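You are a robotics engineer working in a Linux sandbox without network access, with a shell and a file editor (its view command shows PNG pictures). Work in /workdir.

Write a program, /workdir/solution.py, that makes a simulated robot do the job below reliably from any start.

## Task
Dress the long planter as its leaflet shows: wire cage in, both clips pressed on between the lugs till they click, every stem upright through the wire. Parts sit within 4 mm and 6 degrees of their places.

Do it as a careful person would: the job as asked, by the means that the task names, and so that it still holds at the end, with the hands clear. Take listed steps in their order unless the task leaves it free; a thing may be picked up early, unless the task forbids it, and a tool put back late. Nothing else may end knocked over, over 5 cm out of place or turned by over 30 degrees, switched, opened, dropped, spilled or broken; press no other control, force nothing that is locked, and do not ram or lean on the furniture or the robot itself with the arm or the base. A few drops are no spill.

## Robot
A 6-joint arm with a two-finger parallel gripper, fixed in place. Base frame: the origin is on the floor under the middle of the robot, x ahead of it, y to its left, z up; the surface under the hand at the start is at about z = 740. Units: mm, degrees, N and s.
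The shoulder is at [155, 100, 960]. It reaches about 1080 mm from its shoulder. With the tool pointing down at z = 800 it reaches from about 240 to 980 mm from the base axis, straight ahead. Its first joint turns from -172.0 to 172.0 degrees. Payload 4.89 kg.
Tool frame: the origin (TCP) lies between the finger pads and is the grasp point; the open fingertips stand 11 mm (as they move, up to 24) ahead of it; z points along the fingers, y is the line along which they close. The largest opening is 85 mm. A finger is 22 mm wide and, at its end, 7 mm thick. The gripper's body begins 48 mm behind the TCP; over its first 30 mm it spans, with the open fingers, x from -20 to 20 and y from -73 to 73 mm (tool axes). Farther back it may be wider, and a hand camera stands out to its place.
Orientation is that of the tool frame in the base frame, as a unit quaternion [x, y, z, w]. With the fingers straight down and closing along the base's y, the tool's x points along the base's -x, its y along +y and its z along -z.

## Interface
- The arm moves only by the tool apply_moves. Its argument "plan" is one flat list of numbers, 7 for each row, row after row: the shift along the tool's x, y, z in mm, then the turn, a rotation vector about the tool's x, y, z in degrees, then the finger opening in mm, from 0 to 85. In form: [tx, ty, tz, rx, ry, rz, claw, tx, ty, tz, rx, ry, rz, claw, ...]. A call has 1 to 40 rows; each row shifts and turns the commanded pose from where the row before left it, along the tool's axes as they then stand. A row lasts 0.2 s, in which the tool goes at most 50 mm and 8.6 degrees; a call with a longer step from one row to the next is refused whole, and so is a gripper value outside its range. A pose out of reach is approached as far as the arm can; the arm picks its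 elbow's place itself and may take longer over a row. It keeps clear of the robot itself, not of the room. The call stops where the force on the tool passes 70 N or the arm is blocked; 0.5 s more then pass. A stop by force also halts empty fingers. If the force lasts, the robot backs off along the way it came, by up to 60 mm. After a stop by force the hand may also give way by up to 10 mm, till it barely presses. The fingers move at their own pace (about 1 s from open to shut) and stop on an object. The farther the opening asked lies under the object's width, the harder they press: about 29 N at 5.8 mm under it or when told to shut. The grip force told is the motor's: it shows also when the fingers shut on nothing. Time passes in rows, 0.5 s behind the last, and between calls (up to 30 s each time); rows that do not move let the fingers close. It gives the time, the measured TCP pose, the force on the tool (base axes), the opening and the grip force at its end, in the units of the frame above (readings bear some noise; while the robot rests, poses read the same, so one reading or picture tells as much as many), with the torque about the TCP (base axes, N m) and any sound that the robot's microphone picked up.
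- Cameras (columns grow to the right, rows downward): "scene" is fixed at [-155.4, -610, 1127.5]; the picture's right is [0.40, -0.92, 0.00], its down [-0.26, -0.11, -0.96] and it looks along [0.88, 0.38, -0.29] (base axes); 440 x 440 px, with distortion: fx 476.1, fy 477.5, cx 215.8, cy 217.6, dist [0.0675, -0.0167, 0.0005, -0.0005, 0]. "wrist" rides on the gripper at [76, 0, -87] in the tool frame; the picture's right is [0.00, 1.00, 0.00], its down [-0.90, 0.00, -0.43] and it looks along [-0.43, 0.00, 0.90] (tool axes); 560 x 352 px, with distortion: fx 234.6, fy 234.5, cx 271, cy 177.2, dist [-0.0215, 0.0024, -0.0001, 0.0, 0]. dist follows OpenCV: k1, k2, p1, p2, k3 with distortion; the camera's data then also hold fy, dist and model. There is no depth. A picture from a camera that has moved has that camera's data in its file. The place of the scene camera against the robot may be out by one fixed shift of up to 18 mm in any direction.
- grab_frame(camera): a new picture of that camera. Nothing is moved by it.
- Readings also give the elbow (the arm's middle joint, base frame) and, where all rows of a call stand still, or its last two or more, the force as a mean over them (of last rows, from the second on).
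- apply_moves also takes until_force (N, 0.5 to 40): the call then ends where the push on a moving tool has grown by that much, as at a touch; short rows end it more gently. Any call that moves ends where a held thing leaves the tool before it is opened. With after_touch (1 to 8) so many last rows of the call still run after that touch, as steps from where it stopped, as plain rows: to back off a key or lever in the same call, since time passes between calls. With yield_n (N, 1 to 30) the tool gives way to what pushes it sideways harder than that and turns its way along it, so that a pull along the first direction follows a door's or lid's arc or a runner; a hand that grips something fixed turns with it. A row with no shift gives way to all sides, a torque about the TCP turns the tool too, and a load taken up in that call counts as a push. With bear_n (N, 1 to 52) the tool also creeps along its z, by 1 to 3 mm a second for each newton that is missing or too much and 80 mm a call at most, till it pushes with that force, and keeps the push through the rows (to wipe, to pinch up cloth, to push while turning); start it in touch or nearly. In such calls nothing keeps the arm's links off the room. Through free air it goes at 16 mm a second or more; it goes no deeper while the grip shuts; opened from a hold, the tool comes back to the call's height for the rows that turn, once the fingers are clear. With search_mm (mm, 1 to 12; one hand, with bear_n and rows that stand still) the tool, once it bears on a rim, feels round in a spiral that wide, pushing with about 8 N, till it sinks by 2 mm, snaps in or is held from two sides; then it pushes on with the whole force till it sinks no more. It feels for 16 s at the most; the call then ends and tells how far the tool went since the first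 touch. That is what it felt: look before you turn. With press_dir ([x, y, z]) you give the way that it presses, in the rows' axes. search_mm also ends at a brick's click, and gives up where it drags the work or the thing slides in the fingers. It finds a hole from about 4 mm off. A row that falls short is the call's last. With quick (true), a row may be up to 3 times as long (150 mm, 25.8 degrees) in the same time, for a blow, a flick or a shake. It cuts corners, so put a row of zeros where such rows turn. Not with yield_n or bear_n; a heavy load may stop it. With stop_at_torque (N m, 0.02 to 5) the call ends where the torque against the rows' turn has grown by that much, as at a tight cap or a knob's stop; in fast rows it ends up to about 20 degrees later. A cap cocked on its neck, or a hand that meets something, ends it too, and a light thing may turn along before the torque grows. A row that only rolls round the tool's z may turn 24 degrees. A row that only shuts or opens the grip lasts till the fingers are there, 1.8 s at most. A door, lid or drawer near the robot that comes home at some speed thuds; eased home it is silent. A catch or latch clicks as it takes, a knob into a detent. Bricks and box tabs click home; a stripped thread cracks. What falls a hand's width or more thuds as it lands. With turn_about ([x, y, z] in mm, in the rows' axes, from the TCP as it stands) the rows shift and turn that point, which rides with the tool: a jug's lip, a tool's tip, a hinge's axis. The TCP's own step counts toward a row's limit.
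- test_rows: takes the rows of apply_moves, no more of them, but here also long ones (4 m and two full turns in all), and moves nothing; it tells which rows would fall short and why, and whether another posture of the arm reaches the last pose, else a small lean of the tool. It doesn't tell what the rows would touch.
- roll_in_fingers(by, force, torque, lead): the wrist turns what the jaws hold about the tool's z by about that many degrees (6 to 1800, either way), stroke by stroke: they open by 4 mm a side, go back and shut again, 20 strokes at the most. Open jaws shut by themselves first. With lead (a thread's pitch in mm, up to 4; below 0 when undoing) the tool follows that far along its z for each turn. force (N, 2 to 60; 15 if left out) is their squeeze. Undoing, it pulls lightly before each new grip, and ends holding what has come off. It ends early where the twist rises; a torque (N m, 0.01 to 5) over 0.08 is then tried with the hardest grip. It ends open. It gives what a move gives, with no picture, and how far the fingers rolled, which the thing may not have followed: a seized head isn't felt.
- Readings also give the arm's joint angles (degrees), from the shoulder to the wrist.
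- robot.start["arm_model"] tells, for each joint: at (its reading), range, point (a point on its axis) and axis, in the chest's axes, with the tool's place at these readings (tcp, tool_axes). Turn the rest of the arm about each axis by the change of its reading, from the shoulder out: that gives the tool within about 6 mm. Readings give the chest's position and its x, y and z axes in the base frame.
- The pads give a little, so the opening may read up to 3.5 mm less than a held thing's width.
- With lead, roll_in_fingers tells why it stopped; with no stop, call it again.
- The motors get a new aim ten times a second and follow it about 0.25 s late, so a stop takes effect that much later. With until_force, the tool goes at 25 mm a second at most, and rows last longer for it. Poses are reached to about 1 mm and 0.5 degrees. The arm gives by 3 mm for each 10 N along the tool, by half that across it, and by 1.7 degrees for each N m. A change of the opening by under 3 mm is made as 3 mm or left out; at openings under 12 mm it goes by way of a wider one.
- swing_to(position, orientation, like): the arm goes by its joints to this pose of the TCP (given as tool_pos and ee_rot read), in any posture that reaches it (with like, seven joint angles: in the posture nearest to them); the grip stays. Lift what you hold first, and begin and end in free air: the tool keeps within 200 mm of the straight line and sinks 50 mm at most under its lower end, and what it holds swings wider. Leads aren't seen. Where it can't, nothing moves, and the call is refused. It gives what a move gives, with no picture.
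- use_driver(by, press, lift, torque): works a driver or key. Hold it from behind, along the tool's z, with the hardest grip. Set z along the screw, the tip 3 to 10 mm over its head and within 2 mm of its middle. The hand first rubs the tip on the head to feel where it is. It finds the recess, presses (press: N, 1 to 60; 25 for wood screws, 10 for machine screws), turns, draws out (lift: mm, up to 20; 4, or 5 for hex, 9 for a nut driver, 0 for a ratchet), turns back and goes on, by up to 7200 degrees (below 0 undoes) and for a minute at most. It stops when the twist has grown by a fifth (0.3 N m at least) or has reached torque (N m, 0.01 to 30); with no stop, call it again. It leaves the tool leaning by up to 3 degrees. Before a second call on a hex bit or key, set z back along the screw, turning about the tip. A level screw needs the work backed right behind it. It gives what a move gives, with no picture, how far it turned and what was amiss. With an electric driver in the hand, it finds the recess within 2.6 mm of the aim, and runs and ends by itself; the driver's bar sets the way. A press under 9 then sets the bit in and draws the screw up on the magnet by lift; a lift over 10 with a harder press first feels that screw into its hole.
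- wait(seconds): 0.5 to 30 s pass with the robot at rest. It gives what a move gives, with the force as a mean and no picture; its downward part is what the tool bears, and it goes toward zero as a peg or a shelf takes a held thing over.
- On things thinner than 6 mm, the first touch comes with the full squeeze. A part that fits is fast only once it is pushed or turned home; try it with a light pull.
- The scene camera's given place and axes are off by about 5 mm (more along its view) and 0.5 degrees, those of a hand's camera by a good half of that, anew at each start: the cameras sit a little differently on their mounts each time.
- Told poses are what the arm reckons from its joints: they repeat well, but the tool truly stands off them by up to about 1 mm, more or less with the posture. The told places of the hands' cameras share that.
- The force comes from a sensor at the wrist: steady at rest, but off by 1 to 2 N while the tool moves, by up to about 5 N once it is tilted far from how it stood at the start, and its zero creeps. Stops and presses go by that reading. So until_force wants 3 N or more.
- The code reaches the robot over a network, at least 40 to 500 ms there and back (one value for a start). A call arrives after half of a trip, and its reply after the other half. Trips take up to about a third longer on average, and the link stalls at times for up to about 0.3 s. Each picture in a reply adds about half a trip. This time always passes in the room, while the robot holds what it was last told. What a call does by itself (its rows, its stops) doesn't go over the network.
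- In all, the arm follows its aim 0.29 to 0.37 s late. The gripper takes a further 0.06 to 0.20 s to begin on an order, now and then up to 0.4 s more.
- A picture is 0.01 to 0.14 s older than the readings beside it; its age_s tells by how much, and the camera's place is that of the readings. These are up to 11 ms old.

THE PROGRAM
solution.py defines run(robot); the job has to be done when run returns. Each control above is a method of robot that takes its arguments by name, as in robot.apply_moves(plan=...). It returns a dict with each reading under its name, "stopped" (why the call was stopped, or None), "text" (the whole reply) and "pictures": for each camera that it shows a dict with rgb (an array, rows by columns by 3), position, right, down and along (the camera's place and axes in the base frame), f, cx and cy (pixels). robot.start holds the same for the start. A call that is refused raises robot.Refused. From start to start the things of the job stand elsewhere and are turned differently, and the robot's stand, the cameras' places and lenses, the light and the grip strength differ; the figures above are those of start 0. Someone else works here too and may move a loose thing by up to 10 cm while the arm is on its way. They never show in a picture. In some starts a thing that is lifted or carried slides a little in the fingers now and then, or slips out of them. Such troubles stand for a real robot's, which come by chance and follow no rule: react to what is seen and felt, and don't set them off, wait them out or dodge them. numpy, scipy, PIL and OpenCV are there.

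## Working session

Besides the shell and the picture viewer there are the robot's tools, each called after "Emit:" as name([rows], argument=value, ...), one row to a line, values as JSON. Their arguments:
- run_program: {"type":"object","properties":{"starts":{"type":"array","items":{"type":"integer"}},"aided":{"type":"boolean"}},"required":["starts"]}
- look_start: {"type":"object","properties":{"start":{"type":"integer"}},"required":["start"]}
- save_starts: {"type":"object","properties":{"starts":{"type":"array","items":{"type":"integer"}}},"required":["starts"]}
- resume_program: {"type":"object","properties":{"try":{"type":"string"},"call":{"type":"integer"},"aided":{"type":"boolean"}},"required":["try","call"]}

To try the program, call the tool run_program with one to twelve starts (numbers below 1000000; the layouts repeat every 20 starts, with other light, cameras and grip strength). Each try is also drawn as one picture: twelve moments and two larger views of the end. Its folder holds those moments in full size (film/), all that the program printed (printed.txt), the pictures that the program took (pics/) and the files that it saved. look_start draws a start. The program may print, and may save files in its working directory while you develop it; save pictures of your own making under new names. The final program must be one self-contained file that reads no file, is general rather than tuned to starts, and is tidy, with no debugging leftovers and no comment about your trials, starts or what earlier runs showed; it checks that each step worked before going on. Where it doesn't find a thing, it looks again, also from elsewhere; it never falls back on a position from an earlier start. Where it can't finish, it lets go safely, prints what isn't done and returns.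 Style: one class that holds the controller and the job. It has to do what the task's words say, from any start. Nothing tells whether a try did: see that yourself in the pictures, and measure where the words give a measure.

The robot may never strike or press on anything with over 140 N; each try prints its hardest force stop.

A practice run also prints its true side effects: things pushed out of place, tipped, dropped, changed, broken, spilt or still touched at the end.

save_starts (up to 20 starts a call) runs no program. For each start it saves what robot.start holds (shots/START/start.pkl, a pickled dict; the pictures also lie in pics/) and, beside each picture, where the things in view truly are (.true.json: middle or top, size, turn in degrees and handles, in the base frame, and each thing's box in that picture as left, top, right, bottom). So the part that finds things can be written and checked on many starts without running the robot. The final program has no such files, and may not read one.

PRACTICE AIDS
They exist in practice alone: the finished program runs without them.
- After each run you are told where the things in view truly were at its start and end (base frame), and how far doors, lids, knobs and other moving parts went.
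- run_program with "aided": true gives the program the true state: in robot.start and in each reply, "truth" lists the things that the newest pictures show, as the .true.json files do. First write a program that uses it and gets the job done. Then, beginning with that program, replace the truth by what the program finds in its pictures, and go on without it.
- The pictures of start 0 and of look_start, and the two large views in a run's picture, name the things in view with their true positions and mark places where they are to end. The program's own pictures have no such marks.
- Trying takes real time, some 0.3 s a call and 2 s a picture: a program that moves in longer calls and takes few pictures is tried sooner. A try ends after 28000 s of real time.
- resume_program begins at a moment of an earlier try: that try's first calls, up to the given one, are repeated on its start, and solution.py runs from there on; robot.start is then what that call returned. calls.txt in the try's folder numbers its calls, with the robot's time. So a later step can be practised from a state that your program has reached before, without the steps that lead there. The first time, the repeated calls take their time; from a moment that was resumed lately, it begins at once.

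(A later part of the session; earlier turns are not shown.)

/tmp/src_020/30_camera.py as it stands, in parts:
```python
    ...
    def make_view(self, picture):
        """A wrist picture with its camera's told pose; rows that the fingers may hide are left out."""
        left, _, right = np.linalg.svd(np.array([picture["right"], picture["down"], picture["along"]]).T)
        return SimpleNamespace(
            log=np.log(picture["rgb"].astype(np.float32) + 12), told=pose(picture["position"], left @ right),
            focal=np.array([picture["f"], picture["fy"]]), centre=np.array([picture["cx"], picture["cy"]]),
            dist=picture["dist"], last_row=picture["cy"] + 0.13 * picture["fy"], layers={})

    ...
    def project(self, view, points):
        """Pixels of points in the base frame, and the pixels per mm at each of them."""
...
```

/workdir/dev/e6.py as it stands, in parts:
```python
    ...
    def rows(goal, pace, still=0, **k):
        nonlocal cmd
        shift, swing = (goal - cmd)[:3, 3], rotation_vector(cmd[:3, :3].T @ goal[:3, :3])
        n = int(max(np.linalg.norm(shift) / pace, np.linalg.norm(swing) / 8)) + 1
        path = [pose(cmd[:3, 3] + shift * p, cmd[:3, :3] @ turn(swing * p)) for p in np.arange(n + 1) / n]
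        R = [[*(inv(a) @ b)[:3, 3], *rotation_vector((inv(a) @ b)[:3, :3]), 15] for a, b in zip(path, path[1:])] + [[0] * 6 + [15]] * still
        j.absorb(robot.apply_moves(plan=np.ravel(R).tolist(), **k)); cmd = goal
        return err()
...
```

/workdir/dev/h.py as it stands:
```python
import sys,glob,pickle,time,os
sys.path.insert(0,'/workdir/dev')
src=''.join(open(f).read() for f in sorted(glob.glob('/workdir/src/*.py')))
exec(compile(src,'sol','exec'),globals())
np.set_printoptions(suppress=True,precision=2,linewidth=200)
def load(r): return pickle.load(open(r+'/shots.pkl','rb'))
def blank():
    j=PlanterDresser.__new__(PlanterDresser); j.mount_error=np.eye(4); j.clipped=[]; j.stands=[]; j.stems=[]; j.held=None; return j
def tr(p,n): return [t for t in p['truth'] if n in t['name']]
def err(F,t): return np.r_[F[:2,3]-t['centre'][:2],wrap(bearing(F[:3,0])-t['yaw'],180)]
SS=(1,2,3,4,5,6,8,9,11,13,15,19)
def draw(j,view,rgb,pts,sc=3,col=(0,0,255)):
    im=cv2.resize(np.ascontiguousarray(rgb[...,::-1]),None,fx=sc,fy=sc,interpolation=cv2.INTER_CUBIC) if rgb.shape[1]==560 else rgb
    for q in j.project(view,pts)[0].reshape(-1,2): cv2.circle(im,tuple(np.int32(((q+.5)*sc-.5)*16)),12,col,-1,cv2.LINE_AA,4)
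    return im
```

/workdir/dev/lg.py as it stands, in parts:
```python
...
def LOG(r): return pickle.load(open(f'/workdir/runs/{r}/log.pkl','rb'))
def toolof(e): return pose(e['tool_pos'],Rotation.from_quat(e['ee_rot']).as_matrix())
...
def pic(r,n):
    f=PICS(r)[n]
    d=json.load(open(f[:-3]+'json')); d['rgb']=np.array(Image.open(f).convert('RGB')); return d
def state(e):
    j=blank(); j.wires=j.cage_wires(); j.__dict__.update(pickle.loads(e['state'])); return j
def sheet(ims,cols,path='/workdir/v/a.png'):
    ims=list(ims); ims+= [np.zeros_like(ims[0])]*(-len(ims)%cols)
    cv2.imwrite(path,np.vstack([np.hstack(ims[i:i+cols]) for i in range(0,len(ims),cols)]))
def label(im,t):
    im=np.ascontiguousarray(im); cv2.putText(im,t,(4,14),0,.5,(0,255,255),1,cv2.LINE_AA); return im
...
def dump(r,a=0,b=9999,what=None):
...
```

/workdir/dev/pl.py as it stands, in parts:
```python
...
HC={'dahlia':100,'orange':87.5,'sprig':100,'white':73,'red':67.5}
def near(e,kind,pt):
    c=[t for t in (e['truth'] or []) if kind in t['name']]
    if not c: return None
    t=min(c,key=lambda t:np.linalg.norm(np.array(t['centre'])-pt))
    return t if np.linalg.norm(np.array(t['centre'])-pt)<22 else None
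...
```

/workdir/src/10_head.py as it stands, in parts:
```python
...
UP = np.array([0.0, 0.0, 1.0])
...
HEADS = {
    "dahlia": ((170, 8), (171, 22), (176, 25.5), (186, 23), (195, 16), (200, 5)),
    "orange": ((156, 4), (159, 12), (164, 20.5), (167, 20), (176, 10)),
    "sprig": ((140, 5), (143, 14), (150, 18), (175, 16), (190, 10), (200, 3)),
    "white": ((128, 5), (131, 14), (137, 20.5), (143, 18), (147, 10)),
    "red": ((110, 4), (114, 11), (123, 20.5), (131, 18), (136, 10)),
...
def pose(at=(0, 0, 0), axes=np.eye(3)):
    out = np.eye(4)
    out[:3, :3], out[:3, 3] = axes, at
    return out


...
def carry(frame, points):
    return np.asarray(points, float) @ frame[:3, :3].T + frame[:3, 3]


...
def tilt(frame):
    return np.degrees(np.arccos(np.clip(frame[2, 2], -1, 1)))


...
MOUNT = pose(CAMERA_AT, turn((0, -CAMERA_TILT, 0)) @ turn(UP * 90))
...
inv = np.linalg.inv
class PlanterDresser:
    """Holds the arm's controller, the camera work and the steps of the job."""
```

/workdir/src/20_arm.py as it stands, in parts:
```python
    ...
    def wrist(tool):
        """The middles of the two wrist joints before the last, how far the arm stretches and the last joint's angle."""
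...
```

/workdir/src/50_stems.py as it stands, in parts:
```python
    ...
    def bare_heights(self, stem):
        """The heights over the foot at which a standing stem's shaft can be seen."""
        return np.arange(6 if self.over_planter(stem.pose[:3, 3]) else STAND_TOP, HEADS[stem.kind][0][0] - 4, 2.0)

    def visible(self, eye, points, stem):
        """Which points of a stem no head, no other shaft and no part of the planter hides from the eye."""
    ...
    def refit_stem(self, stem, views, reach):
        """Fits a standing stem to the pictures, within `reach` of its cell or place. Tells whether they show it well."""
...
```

```bash
cd /workdir && python3 dev/pl.py 7 022_start23 | tail -4; python3 dev/ts.py 022_start23 150 260 | cut -c1-200; echo; python3 dev/pl.py 9 022_start26 | tail -3;  python3 dev/ts.py 022_start26 230 330 | cut -c1-200; python3 - <<'E'
exec(open('/workdir/dev/lg.py').read())
L=LOG('022_start31'); i=next(i for i,e in enumerate(L) if e['where'].startswith('grip<take_stem') and 10<e['finger_gap']<14.9 and e['n']>300)
dump('022_start31',i-9,i+4,'red')
E
```

```text
022_start23
150 grip<lower_stem<set_  o(43,-3)>+2,-1 t1>2
174 grip<lower_stem<set_  o(-47,-5)>+0,-2 t1>2
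199 feel<lower_stem<set_  s(85,-4)>-1,-1 t2>2
218 feel<lower_stem<rese  d(-2,-6)>+2,-1 t3>3 s(84,-4)>+5,+1 t2>3
219 grip<lower_stem<rese  s(89,-3)>-4,-4 t3>7
247 feel<lower_stem<set_  o(45,-4)>+6,+2 t2>5 o(-46,-7)>+6,+3 t2>4 s(85,-7)>+0,-2 t7>8
248 move<lower_stem<set_  c(-1,-1)>+1,-0 t0>0 o(-40,-5)>-0,+6 t4>6

022_start26
253 move<lower_stem<set_  o(-45,-4)>+0,-2 t2>3
276 grip<lower_stem<set_  w(22,-43)>-2,-1 t1>2
299 feel<lower_stem<set_  w(-23,42)>+0,+0 t1>1
324 grip<lower_stem<set_  w(-23,-42)>-2,-1 t1>2
378 snap<measure_stem<stands_well<plant<pe [715 274 813] y138 t4 [602  21 813] y-130 t3 [716 139 813] y-31 t3 [544  16 813] y-130 t3
379 travel<measure_stem<stands_well<plant< uvz  683.7  155.5  990.6 r  75 s 32 F[0 0 0] g14.7   [715 274 813] y138 t4 [602  21 813] y-130 t3 [716 139 813] y-31 t3 [544  16 813] y-130 t3
380 snap<measure_stem<stands_well<plant<pe [715 274 813] y138 t4 [602  21 813] y-130 t3 [716 139 813] y-31 t3 [544  16 813] y-130 t3
381 travel<measure_stem<next_stem<plant<pe uvz  472.6  -54.3  990.6 r  45 s 32 F[1 0 0] g14.7   [715 274 813] y138 t4 [602  21 813] y-130 t3 [716 139 813] y-31 t3 [544  16 813] y-130 t3
382 snap<measure_stem<next_stem<plant<pers [715 274 813] y138 t4 [602  21 813] y-130 t3 [716 139 813] y-31 t3 [544  16 813] y-130 t3
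383 travel<measure_stem<next_stem<plant<pe uvz  472.1   87.6  990.5 r -45 s 32 F[-1  1  0] g14.7   [715 274 813] y138 t4 [602  21 813] y-130 t3 [716 139 813] y-31 t3 [544  16 813] y-130 t3
384 snap<measure_stem<next_stem<plant<pers [715 274 813] y138 t4 [602  21 813] y-130 t3 [716 139 813] y-31 t3 [544  16 813] y-130 t3
385 travel<take_stem<plant<persist<dress   uvz  478.8   14.6  950.7 r  -1 s 52 F[0 0 0] g14.7   [715 274 813] y138 t4 [602  21 813] y-130 t3 [716 139 813] y-31 t3 [544  16 813] y-130 t3
386 feel<take_stem<plant<persist<dress     uvz  478.6   14.9  949.6 r  -1 s 52 F[0 0 0] g14.7   [715 274 813] y138 t4 [602  21 813] y-130 t3 [716 139 813] y-31 t3 [544  16 813] y-130 t3
387 feel<take_stem<plant<persist<dress     uvz  506.9   14.9  874.9 r  -1 s 52 F[0 0 0] g14.7 stopped in row 24: the force on the tool changed by as much   [715 274 813] y138 t4 [602  21 813] y-130 t3 [716 139 813] y-31 t3 [545  16 815] y-131 t3
388 grip<take_stem<plant<persist<dress     uvz  506.9   14.9  874.8 r  -1 s 52 F[0 0 0] g14.7   [715 274 813] y138 t4 [602  21 813] y-130 t3 [716 139 813] y-31 t3 [545  16 815] y-130 t3
389 take_stem<plant<persist<dress          uvz  486.1   14.6  883.1 r  -1 s 52 F[0 0 0] g14.7   [715 274 813] y138 t4 [602  21 813] y-130 t3 [716 139 813] y-31 t3 [545  16 813] y-130 t3
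390 travel<measure_stem<next_stem<plant<pe uvz  485.9   14.4  891.0 r  -1 s 52 F[ 0  1 -1] g14.7   [715 274 813] y138 t4 [602  21 813] y-130 t3 [716 139 813] y-31 t3 [545  16 813] y-130 t3
391 snap<measure_stem<next_stem<plant<pers [715 274 813] y138 t4 [602  21 813] y-130 t3 [716 139 813] y-31 t3 [545  16 813] y-130 t3
```

```bash
cd /workdir && sed -n '384,392p' runs/022_start31/calls.txt | cut -c1-300; python3 dev/lg.py d 022_start31 389 425 | cut -c1-150; python3 - <<'E'
exec(open('/workdir/dev/lg.py').read())
import glob
for r in sorted(glob.glob('/workdir/runs/022*')):
    r=r.split('/')[-1]; L=LOG(r); rows=[]
    for a,b in zip(L,L[1:]):
        if a['tool_pos'] and not a['stopped'] and 'state' in b:
            s=pickle.loads(b['state'])
            if np.abs(s['aim']-s['tool']).max()<1e-9 and not a['where'].startswith('grip'): rows.append((a['n'],a['where'][8:30],int(PlanterDresser.wrist(toolof(a))[1])))
    st=[PlanterDresser.wrist(toolof(e))[1] for e in L if e['tool_pos']]
    print(r,'min stretch %.0f'%min(st),len(rows),rows[:5])
E
```

```text
384 1058.5 s grab_frame
385 1062.4 s apply_moves
386 1063.5 s apply_moves
387 1069.0 s apply_moves
388 1070.2 s apply_moves
389 1072.1 s apply_moves
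390 1074.8 s apply_moves
391 1075.1 s grab_frame
392 1076.4 s apply_moves
389 take_stem<plant<persist<dress          uvz  486.1   14.6  883.1 r  -1 s 52 F[0 0 0] g14.7  
390 travel<measure_stem<next_stem<plant<pe uvz  485.9   14.4  891.0 r  -1 s 52 F[ 0  1 -1] g14.7  
391 snap<measure_stem<next_stem<plant<pers
392 travel<measure_stem<next_stem<plant<pe uvz  485.8   14.4  890.9 r  -1 s 52 F[ 0  1 -1] g14.7  
393 snap<measure_stem<next_stem<plant<pers
394 travel<measure_stem<next_stem<plant<pe uvz  485.8   14.4  890.9 r  -1 s 52 F[ 0  1 -1] g14.7  
395 snap<measure_stem<next_stem<plant<pers
396 travel<measure_stem<next_stem<plant<pe uvz  485.8   14.4  890.9 r  -1 s 52 F[ 0  0 -1] g14.7  
397 snap<measure_stem<next_stem<plant<pers
398 travel<measure_stem<next_stem<plant<pe uvz  485.8   14.4  890.9 r  -1 s 52 F[ 0  0 -1] g14.7  
399 snap<measure_stem<next_stem<plant<pers
400 travel<look<survey_stems<next_stem<pla uvz  485.8   14.4  890.9 r  -1 s 52 F[ 0  1 -1] g14.7  
401 snap<look<survey_stems<next_stem<plant
402 travel<look<survey_stems<next_stem<pla uvz  485.8   14.4  890.9 r  -1 s 52 F[ 0  1 -1] g14.7  
403 snap<look<survey_stems<next_stem<plant
404 travel<look<survey_stems<next_stem<pla uvz  485.8   14.4  890.9 r  -1 s 52 F[ 0  1 -1] g14.7  
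405 snap<look<survey_stems<next_stem<plant
406 travel<look<survey_stems<next_stem<pla uvz  485.8   14.4  890.9 r  -1 s 52 F[ 0  1 -1] g14.7  
407 snap<look<survey_stems<next_stem<plant
408 travel<look<survey_stems<next_stem<pla uvz  485.8   14.4  890.9 r  -1 s 52 F[ 0  0 -1] g14.7  
409 snap<look<survey_stems<next_stem<plant
410 travel<look<survey_stems<next_stem<pla uvz  485.8   14.4  890.9 r  -1 s 52 F[ 0  1 -1] g14.7  
411 snap<look<survey_stems<next_stem<plant
412 travel<look<survey_stems<next_stem<pla uvz  485.8   14.4  890.9 r  -1 s 52 F[ 0  1 -1] g14.7  
413 snap<look<survey_stems<next_stem<plant
414 travel<look<survey_stems<next_stem<pla uvz  485.8   14.4  890.9 r  -1 s 52 F[ 0  1 -1] g14.7  
415 snap<look<survey_stems<next_stem<plant
416 travel<look<survey_stems<next_stem<pla uvz  485.8   14.4  890.9 r  -1 s 52 F[ 0  1 -1] g14.7  
417 snap<look<survey_stems<next_stem<plant
418 travel<look<survey_stems<next_stem<pla uvz  485.8   14.4  890.9 r  -1 s 52 F[0 1 0] g14.7  
419 snap<look<survey_stems<next_stem<plant
420 travel<look<survey_stems<next_stem<pla uvz  485.8   14.4  890.9 r  -1 s 52 F[ 0  1 -1] g14.7  
421 snap<look<survey_stems<next_stem<plant
422 travel<look<survey_stems<next_stem<pla uvz  485.8   14.4  890.9 r  -1 s 52 F[ 0  1 -1] g14.7  
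423 snap<look<survey_stems<next_stem<plant
424 travel<look<survey_stems<next_stem<pla uvz  485.8   14.4  890.9 r  -1 s 52 F[ 0  1 -1] g14.7  
425 snap<look<survey_stems<next_stem<plant
022_start20 min stretch 163 0 []
022_start21 min stretch 192 0 []
022_start22 min stretch 208 0 []
022_start23 min stretch 195 0 []
022_start24 min stretch 170 0 []
022_start25 min stretch 244 4 [(100, 'move<travel<look<find<', 638), (132, 'move<travel<look<overv', 650), (160, 'move<travel<look<overv', 648), (188, 'move<travel<look<overv', 647)]
022_start26 min stretch 187 0 []
022_start27 min stretch 204 0 []
022_start28 min stretch 167 0 []
022_start29 min stretch 206 0 []
022_start30 min stretch 160 2 [(62, 'feel<set_clip<<lambda>', 564), (64, 'move<let_go<set_clip<<', 568)]
022_start31 min stretch 145 157 [(386, 'feel<take_stem<plant<p', 152), (389, 'move<take_stem<plant<p', 145), (390, 'move<travel<measure_st', 145), (392, 'move<travel<measure_st', 145), (394, 'move<travel<measure_st', 145)]
```

```bash
cd /workdir && cat > dev/t32.py <<'E'
exec(open('/workdir/dev/lg.py').read())
def episodes(r):
    """runs of measure_stem pictures under stands_well"""
    L=LOG(r); out=[]; cur=[]
    for i,e in enumerate(L):
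        if e['where'].startswith('snap<measure_stem<stands_well'):
            if cur and np.abs(state(L[cur[-1]]).cage-state(e).cage).max()>0: out.append(cur); cur=[]
            cur.append(i)
        elif 'stands_well' not in e['where'] and cur: out.append(cur); cur=[]
    return out+([cur] if cur else [])
def draw_ep(r,ns,cell,sc=3):
    L=LOG(r); j=state(L[ns[0]-1]); st=[s for s in j.stems if s.cell and np.allclose(s.cell,cell)][0]
    views=[j.make_view(pic(r,n)) for n in ns]; p0=st.pose.copy()
    for k in range(2,len(ns)+1):
        ok=j.refit_stem(st,views[:k],6); P=inv(j.cage)@st.pose
        print(k,ok,P[:2,3]-cell,'%.1f'%tilt(P),*j.debug)
    ims=[]
    for n,v in zip(ns,views):
        im=cv2.resize(np.ascontiguousarray(pic(r,n)['rgb'][...,::-1]),None,fx=sc,fy=sc,interpolation=cv2.INTER_CUBIC)
        im=np.uint8(255*(im/255.)**.6)
        h=j.bare_heights(st)[::3]; pts=carry(st.pose,h[:,None]*UP); seen=j.visible(v.told[:3,3],pts,st); q=(j.project(v,pts)[0]+.5)*sc-.5
        for a,s in zip(q,seen): cv2.circle(im,tuple(np.int32(a)),1,(0,0,255) if s else (255,0,0),-1)
        c=np.int32(q.mean(0)); x,y=np.clip(c-(170,230),0,None); im=im[y:y+460,x:x+340]; im=np.pad(im,((0,460-im.shape[0]),(0,340-im.shape[1]),(0,0)))
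        ims.append(label(im,str(n)))
    return ims
if sys.argv[0].endswith('t32.py'):
    ims=[]
    for a in sys.argv[1:]:
        r,n,c=a.split(':'); ep=[e for e in episodes(r) if e[0]+1>=int(n)][0][:5]; print(r,[i+1 for i in ep])
        o=draw_ep(r,[i+1 for i in ep],eval(c)); ims+=o+[o[0]*0]*(5-len(o))
    sheet(ims,5)
E
python3 dev/t32.py 022_start23:200:90,0 022_start23:219:90,0 022_start26:324:-22.5,-39
```

```text
022_start23 [203, 205, 207, 209, 211]
2 False [ 0.  -1.2] 3.5 [0.12 0.11] [64. 65.] 0.6164945269354469
3 False [ 0.  -1.2] 3.5 [0.12 0.11 0.08] [64. 65. 65.] 0.6164685947095572
4 False [ 0.  -1.2] 3.5 [0.12 0.09 0.08 0.08] [65. 65. 65. 64.] 0.6124384872186014
5 True [-6.08 -2.54] 1.7 [0.12 0.09 0.08 0.07 0.07] [65. 65. 65. 64. 64.] 0.6124855884261409
022_start23 [222, 224, 226, 228, 230]
2 False [ 0.  -1.2] 3.5 [0.13 0.07] [65. 65.] 44.72348656063308
3 False [ 0.  -1.2] 3.5 [0.12 0.07 0.09] [65. 65. 65.] 44.72348619842744
4 False [ 0.  -1.2] 3.5 [0.12 0.07 0.09 0.06] [65. 65. 65. 63.] 44.72348894129453
5 False [ 0.  -1.2] 3.5 [0.12 0.06 0.09 0.05 0.04] [65. 65. 65. 63. 63.] 44.723481664077774
022_start26 [327, 329, 331, 333, 335]
2 False [-0.  -1.2] 3.5 [0.07 0.2 ] [36. 43.] 44.72666069245091
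3 False [-0.  -1.2] 3.5 [0.11 0.19 0.41] [44. 43. 23.] 2.555538400930099
4 False [-0.  -1.2] 3.5 [0.11 0.19 0.42 0.08] [45. 43. 23. 33.] 2.551242760729266
5 False [-0.  -1.2] 3.5 [0.1  0.19 0.41 0.08 0.  ] [43. 43. 23. 33.  0.] 2.5563243813140297
```

View /workdir/v/a.png

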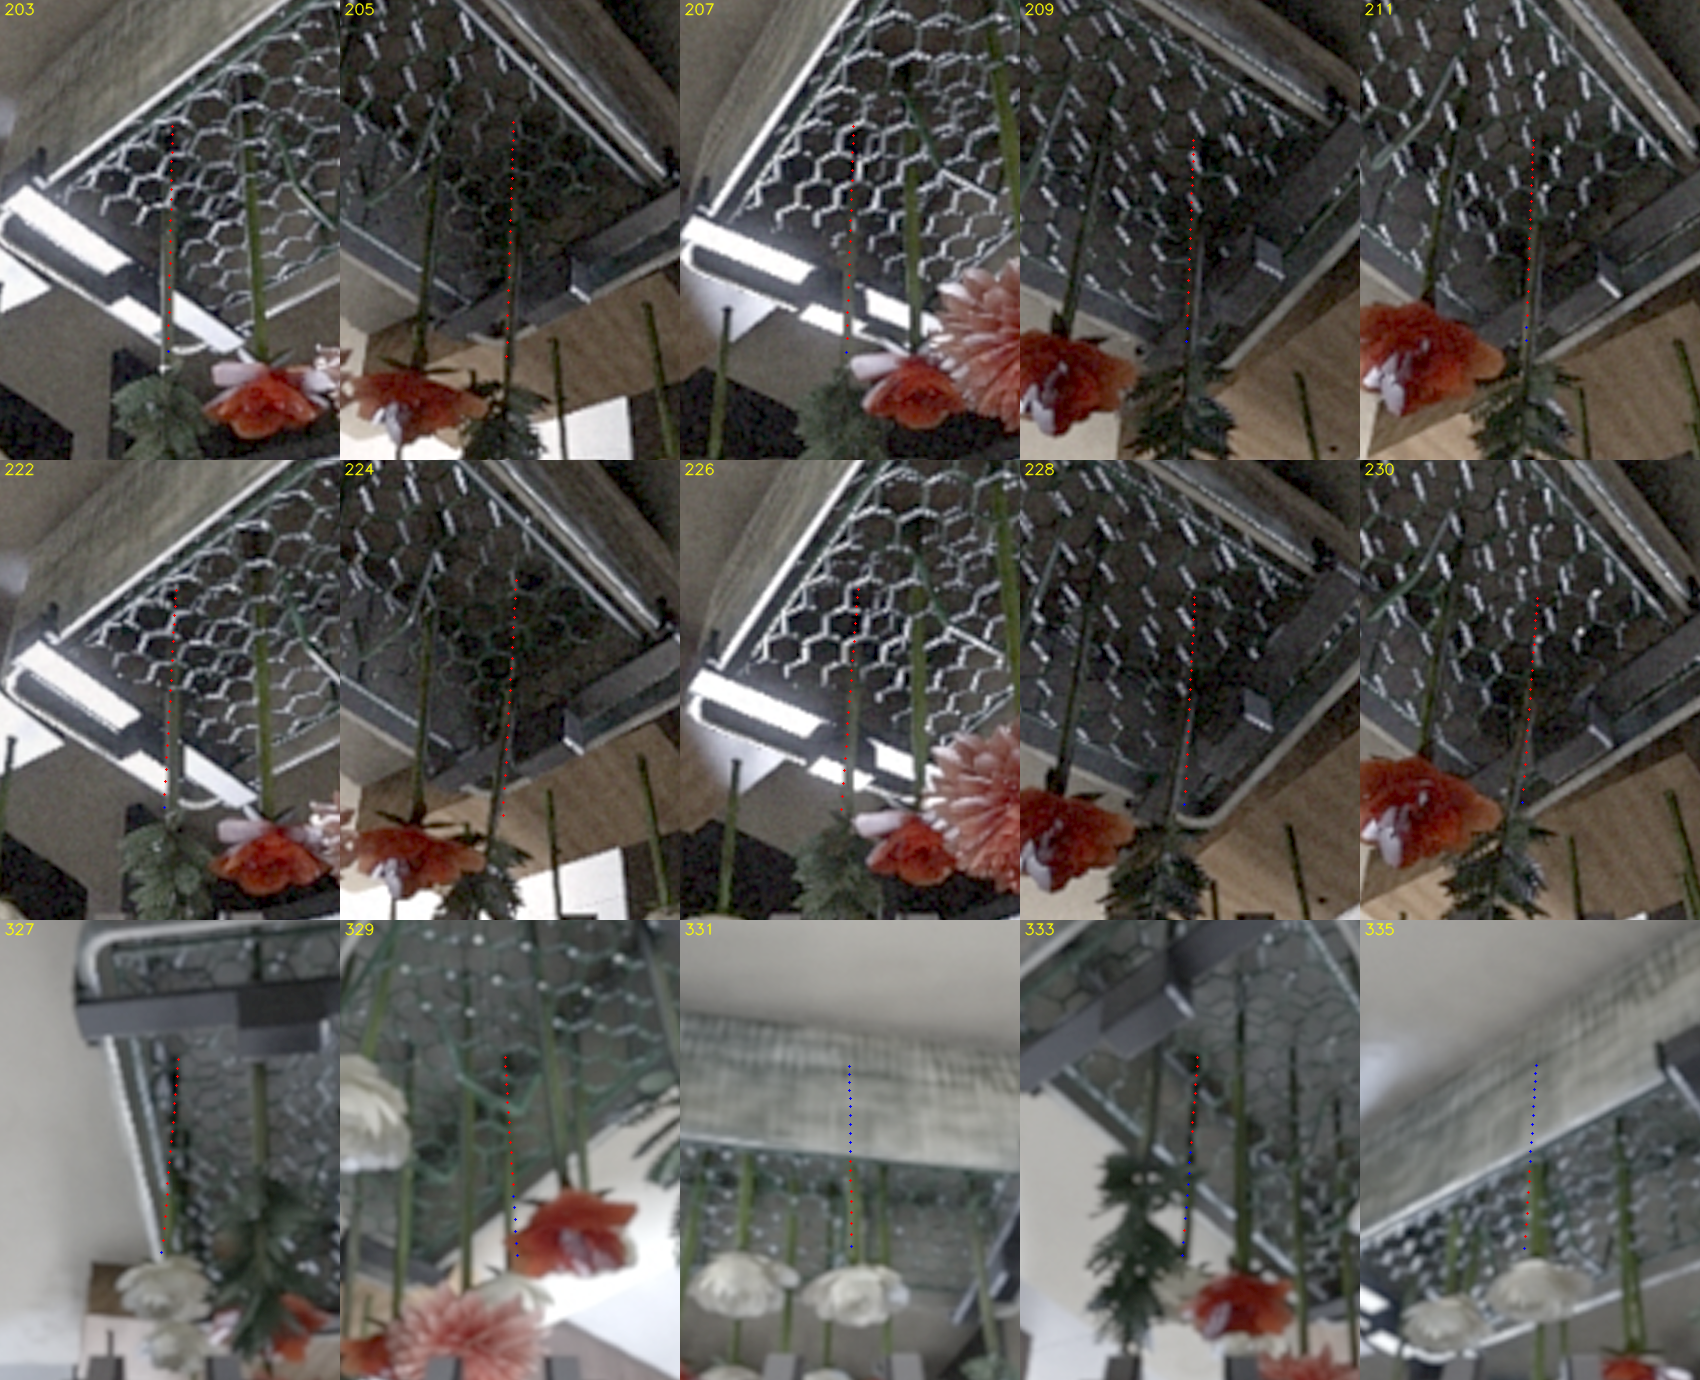

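```bash
cd /workdir && cat > dev/t33.py <<'E'
exec(open('/workdir/dev/pl.py').read())
# dataset of measure_stem episodes with the stem under study
def cellof(j,tools):
    best=None
    for st in j.stems:
        p=carry(st.pose,UP*j.bare_heights(st).mean()); d=0
        for T in tools:
            c=carry(inv(T@MOUNT),p); d+=np.linalg.norm(c[:2]/c[2]-(0,-.2))
        if best is None or d<best[0]: best=(d,st)
    return best[1]
D=[]
for r in sorted(x.split('/')[-1] for x in glob.glob('/workdir/runs/022*'))+['020_start4','020_start15','020_start8']:
    L=LOG(r)[:700 if r[:3]=='022' else 640]; eps=[]; cur=[]
    for i,e in enumerate(L):
        if e['where'].startswith('snap<measure_stem<stands_well'):
            if cur and (np.abs(state(L[cur[-1]]).cage-state(e).cage).max()>0 or len(cur)==5): eps.append(cur); cur=[]
            cur.append(i)
        elif 'stands_well' not in e['where'] and cur: eps.append(cur); cur=[]
    for ep in eps:
        if len(ep)<2: continue
        j=state(L[ep[0]]); st=cellof(j,[toolof(L[i-1]) for i in ep])
        if not st.cell: continue
        t=None
        for i in ep: t=t or near(L[i],st.kind,carry(j.cage,(*st.cell,HC[st.kind])))
        if t: D.append(dict(r=r,ns=[i+1 for i in ep],state=L[ep[0]]['state'],cell=st.cell,kind=st.kind,t=t))
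pickle.dump(D,open('/workdir/dev/eps.pkl','wb')); print(len(D))
E
python3 dev/t33.py; cat > dev/t34.py <<'E'
exec(open('/workdir/dev/pl.py').read())
from multiprocessing import Pool
D=pickle.load(open('/workdir/dev/eps.pkl','rb'))
def one(d):
    j=state(d); st=[s for s in j.stems if s.cell==d['cell']][0]; V=[j.make_view(pic(d['r'],n)) for n in d['ns']]; out=[]
    for k in sorted({2,min(len(V),4)}):
        ok=j.refit_stem(st,V[:k],6); P=inv(j.cage)@st.pose
        out.append((ok,P[:2,3]-st.cell,tilt(P),carry(inv(j.cage),d['t']['centre'])[:2]-carry(P,UP*HC[st.kind])[:2],j.debug))
    return out
with Pool(2) as p: R=p.map(one,D,8)
pickle.dump(R,open('/tmp/R.pkl','wb'))
for kind in HEADS:
    S=[(d,r) for d,r in zip(D,R) if d['kind']==kind]; ok=[(d,r[-1]) for d,r in S if r[-1][0]]
    e=np.array([r[2]-d['t']['tilt'] for d,r in ok]); c=np.array([r[3] for d,r in ok])
    print(kind,len(S),'ok2',sum(r[0][0] for d,r in S),'ok',len(ok),'tilt err %.2f sd %.2f'%(e.mean(),e.std()),'>1.5:',(abs(e)>1.5).sum(),'centre',c.mean(0),c.std(0))
for d,r in zip(D,R):
    r=r[-1]
    if not r[0] or abs(r[2]-d['t']['tilt'])>1.6 or (np.linalg.norm(r[1])>3.9 and d['t']['tilt']<6): print(d['r'],d['ns'][0],len(d['ns']),d['kind'][0],'%g,%g'%d['cell'],'true',d['t']['tilt'],r[0],r[1],'%.1f'%r[2],r[3],r[4][0])
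E
time python3 dev/t34.py
```

```text
299
dahlia 23 ok2 23 ok 23 tilt err 0.21 sd 0.27 >1.5: 0 centre [0.08 0.09] [0.78 0.51]
orange 54 ok2 52 ok 54 tilt err 0.08 sd 0.39 >1.5: 0 centre [0.08 0.08] [1.03 0.83]
sprig 45 ok2 35 ok 41 tilt err -0.12 sd 0.68 >1.5: 1 centre [-0.33  1.65] [1.63 1.59]
white 92 ok2 82 ok 89 tilt err -0.03 sd 0.61 >1.5: 1 centre [0.08 0.16] [0.85 0.74]
red 85 ok2 79 ok 83 tilt err -0.27 sd 0.75 >1.5: 4 centre [-0.01  0.21] [0.66 0.79]
022_start21 407 2 r 67.5,-39 true 4 True [-0.02 -2.04] 1.8 [ 0.43 -0.66] [0.19 0.27]
022_start23 203 5 s 90,0 true 3 False [ 0.  -1.2] 3.5 [-4.28  1.56] [0.12 0.09 0.08 0.08]
022_start23 222 5 s 90,0 true 7 False [ 0.  -1.2] 3.5 [-3.16 -0.15] [0.12 0.07 0.09 0.06]
022_start23 651 5 w 22.5,-39 true 4 False [-0.  -1.2] 3.5 [0.28 1.03] [0.28 0.03 0.13 0.14]
022_start26 197 5 s 90,0 true 3 False [ 0.  -1.2] 3.5 [-1.11 -0.8 ] [0.19 0.07 0.17 0.06]
022_start26 303 2 w -22.5,39 true 2 True [-0.28  3.38] 0.3 [0.45 1.11] [0.26 0.38]
022_start26 327 5 w -22.5,-39 true 2 False [-0.  -1.2] 3.5 [-1.35  1.07] [0.11 0.19 0.42 0.08]
022_start26 517 5 r 67.5,-39 true 3 False [ 0.  -1.2] 3.5 [-0.4  -0.19] [0.26 0.08 0.03 0.1 ]
022_start28 446 3 s 90,0 true 4 True [-0.15 -3.85] 1.8 [-0.29  3.09] [0.12 0.16 0.17]
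022_start30 358 2 r 67.5,39 true 4 True [0.99 3.01] 1.6 [-0.49  0.72] [0.34 0.38]
022_start30 455 5 w 22.5,-39 true 3 False [4.23 0.22] 1.3 [-6.06 -2.96] [0.   0.25 0.22 0.4 ]
022_start30 470 2 r 67.5,39 true 4 True [-1.67  2.93] 1.4 [-0.11  0.71] [0.3  0.33]
022_start31 653 5 s 90,0 true 4 False [-2.3 -0.5] 3.8 [-0.39  3.28] [0.41 0.41 0.39 0.42]
020_start15 449 5 r 67.5,-39 true 3 False [-0.  -1.5] 3.0 [ 0.07 -0.22] [0.36 0.12 0.46 0.26]
020_start8 190 5 o 45,0 true 5 True [2.78 3.34] 6.2 [ 0.42 -0.16] [0.35 0.28 0.32 0.39]
real	0m39.662s
user	1m9.991s
sys	0m6.324s
```

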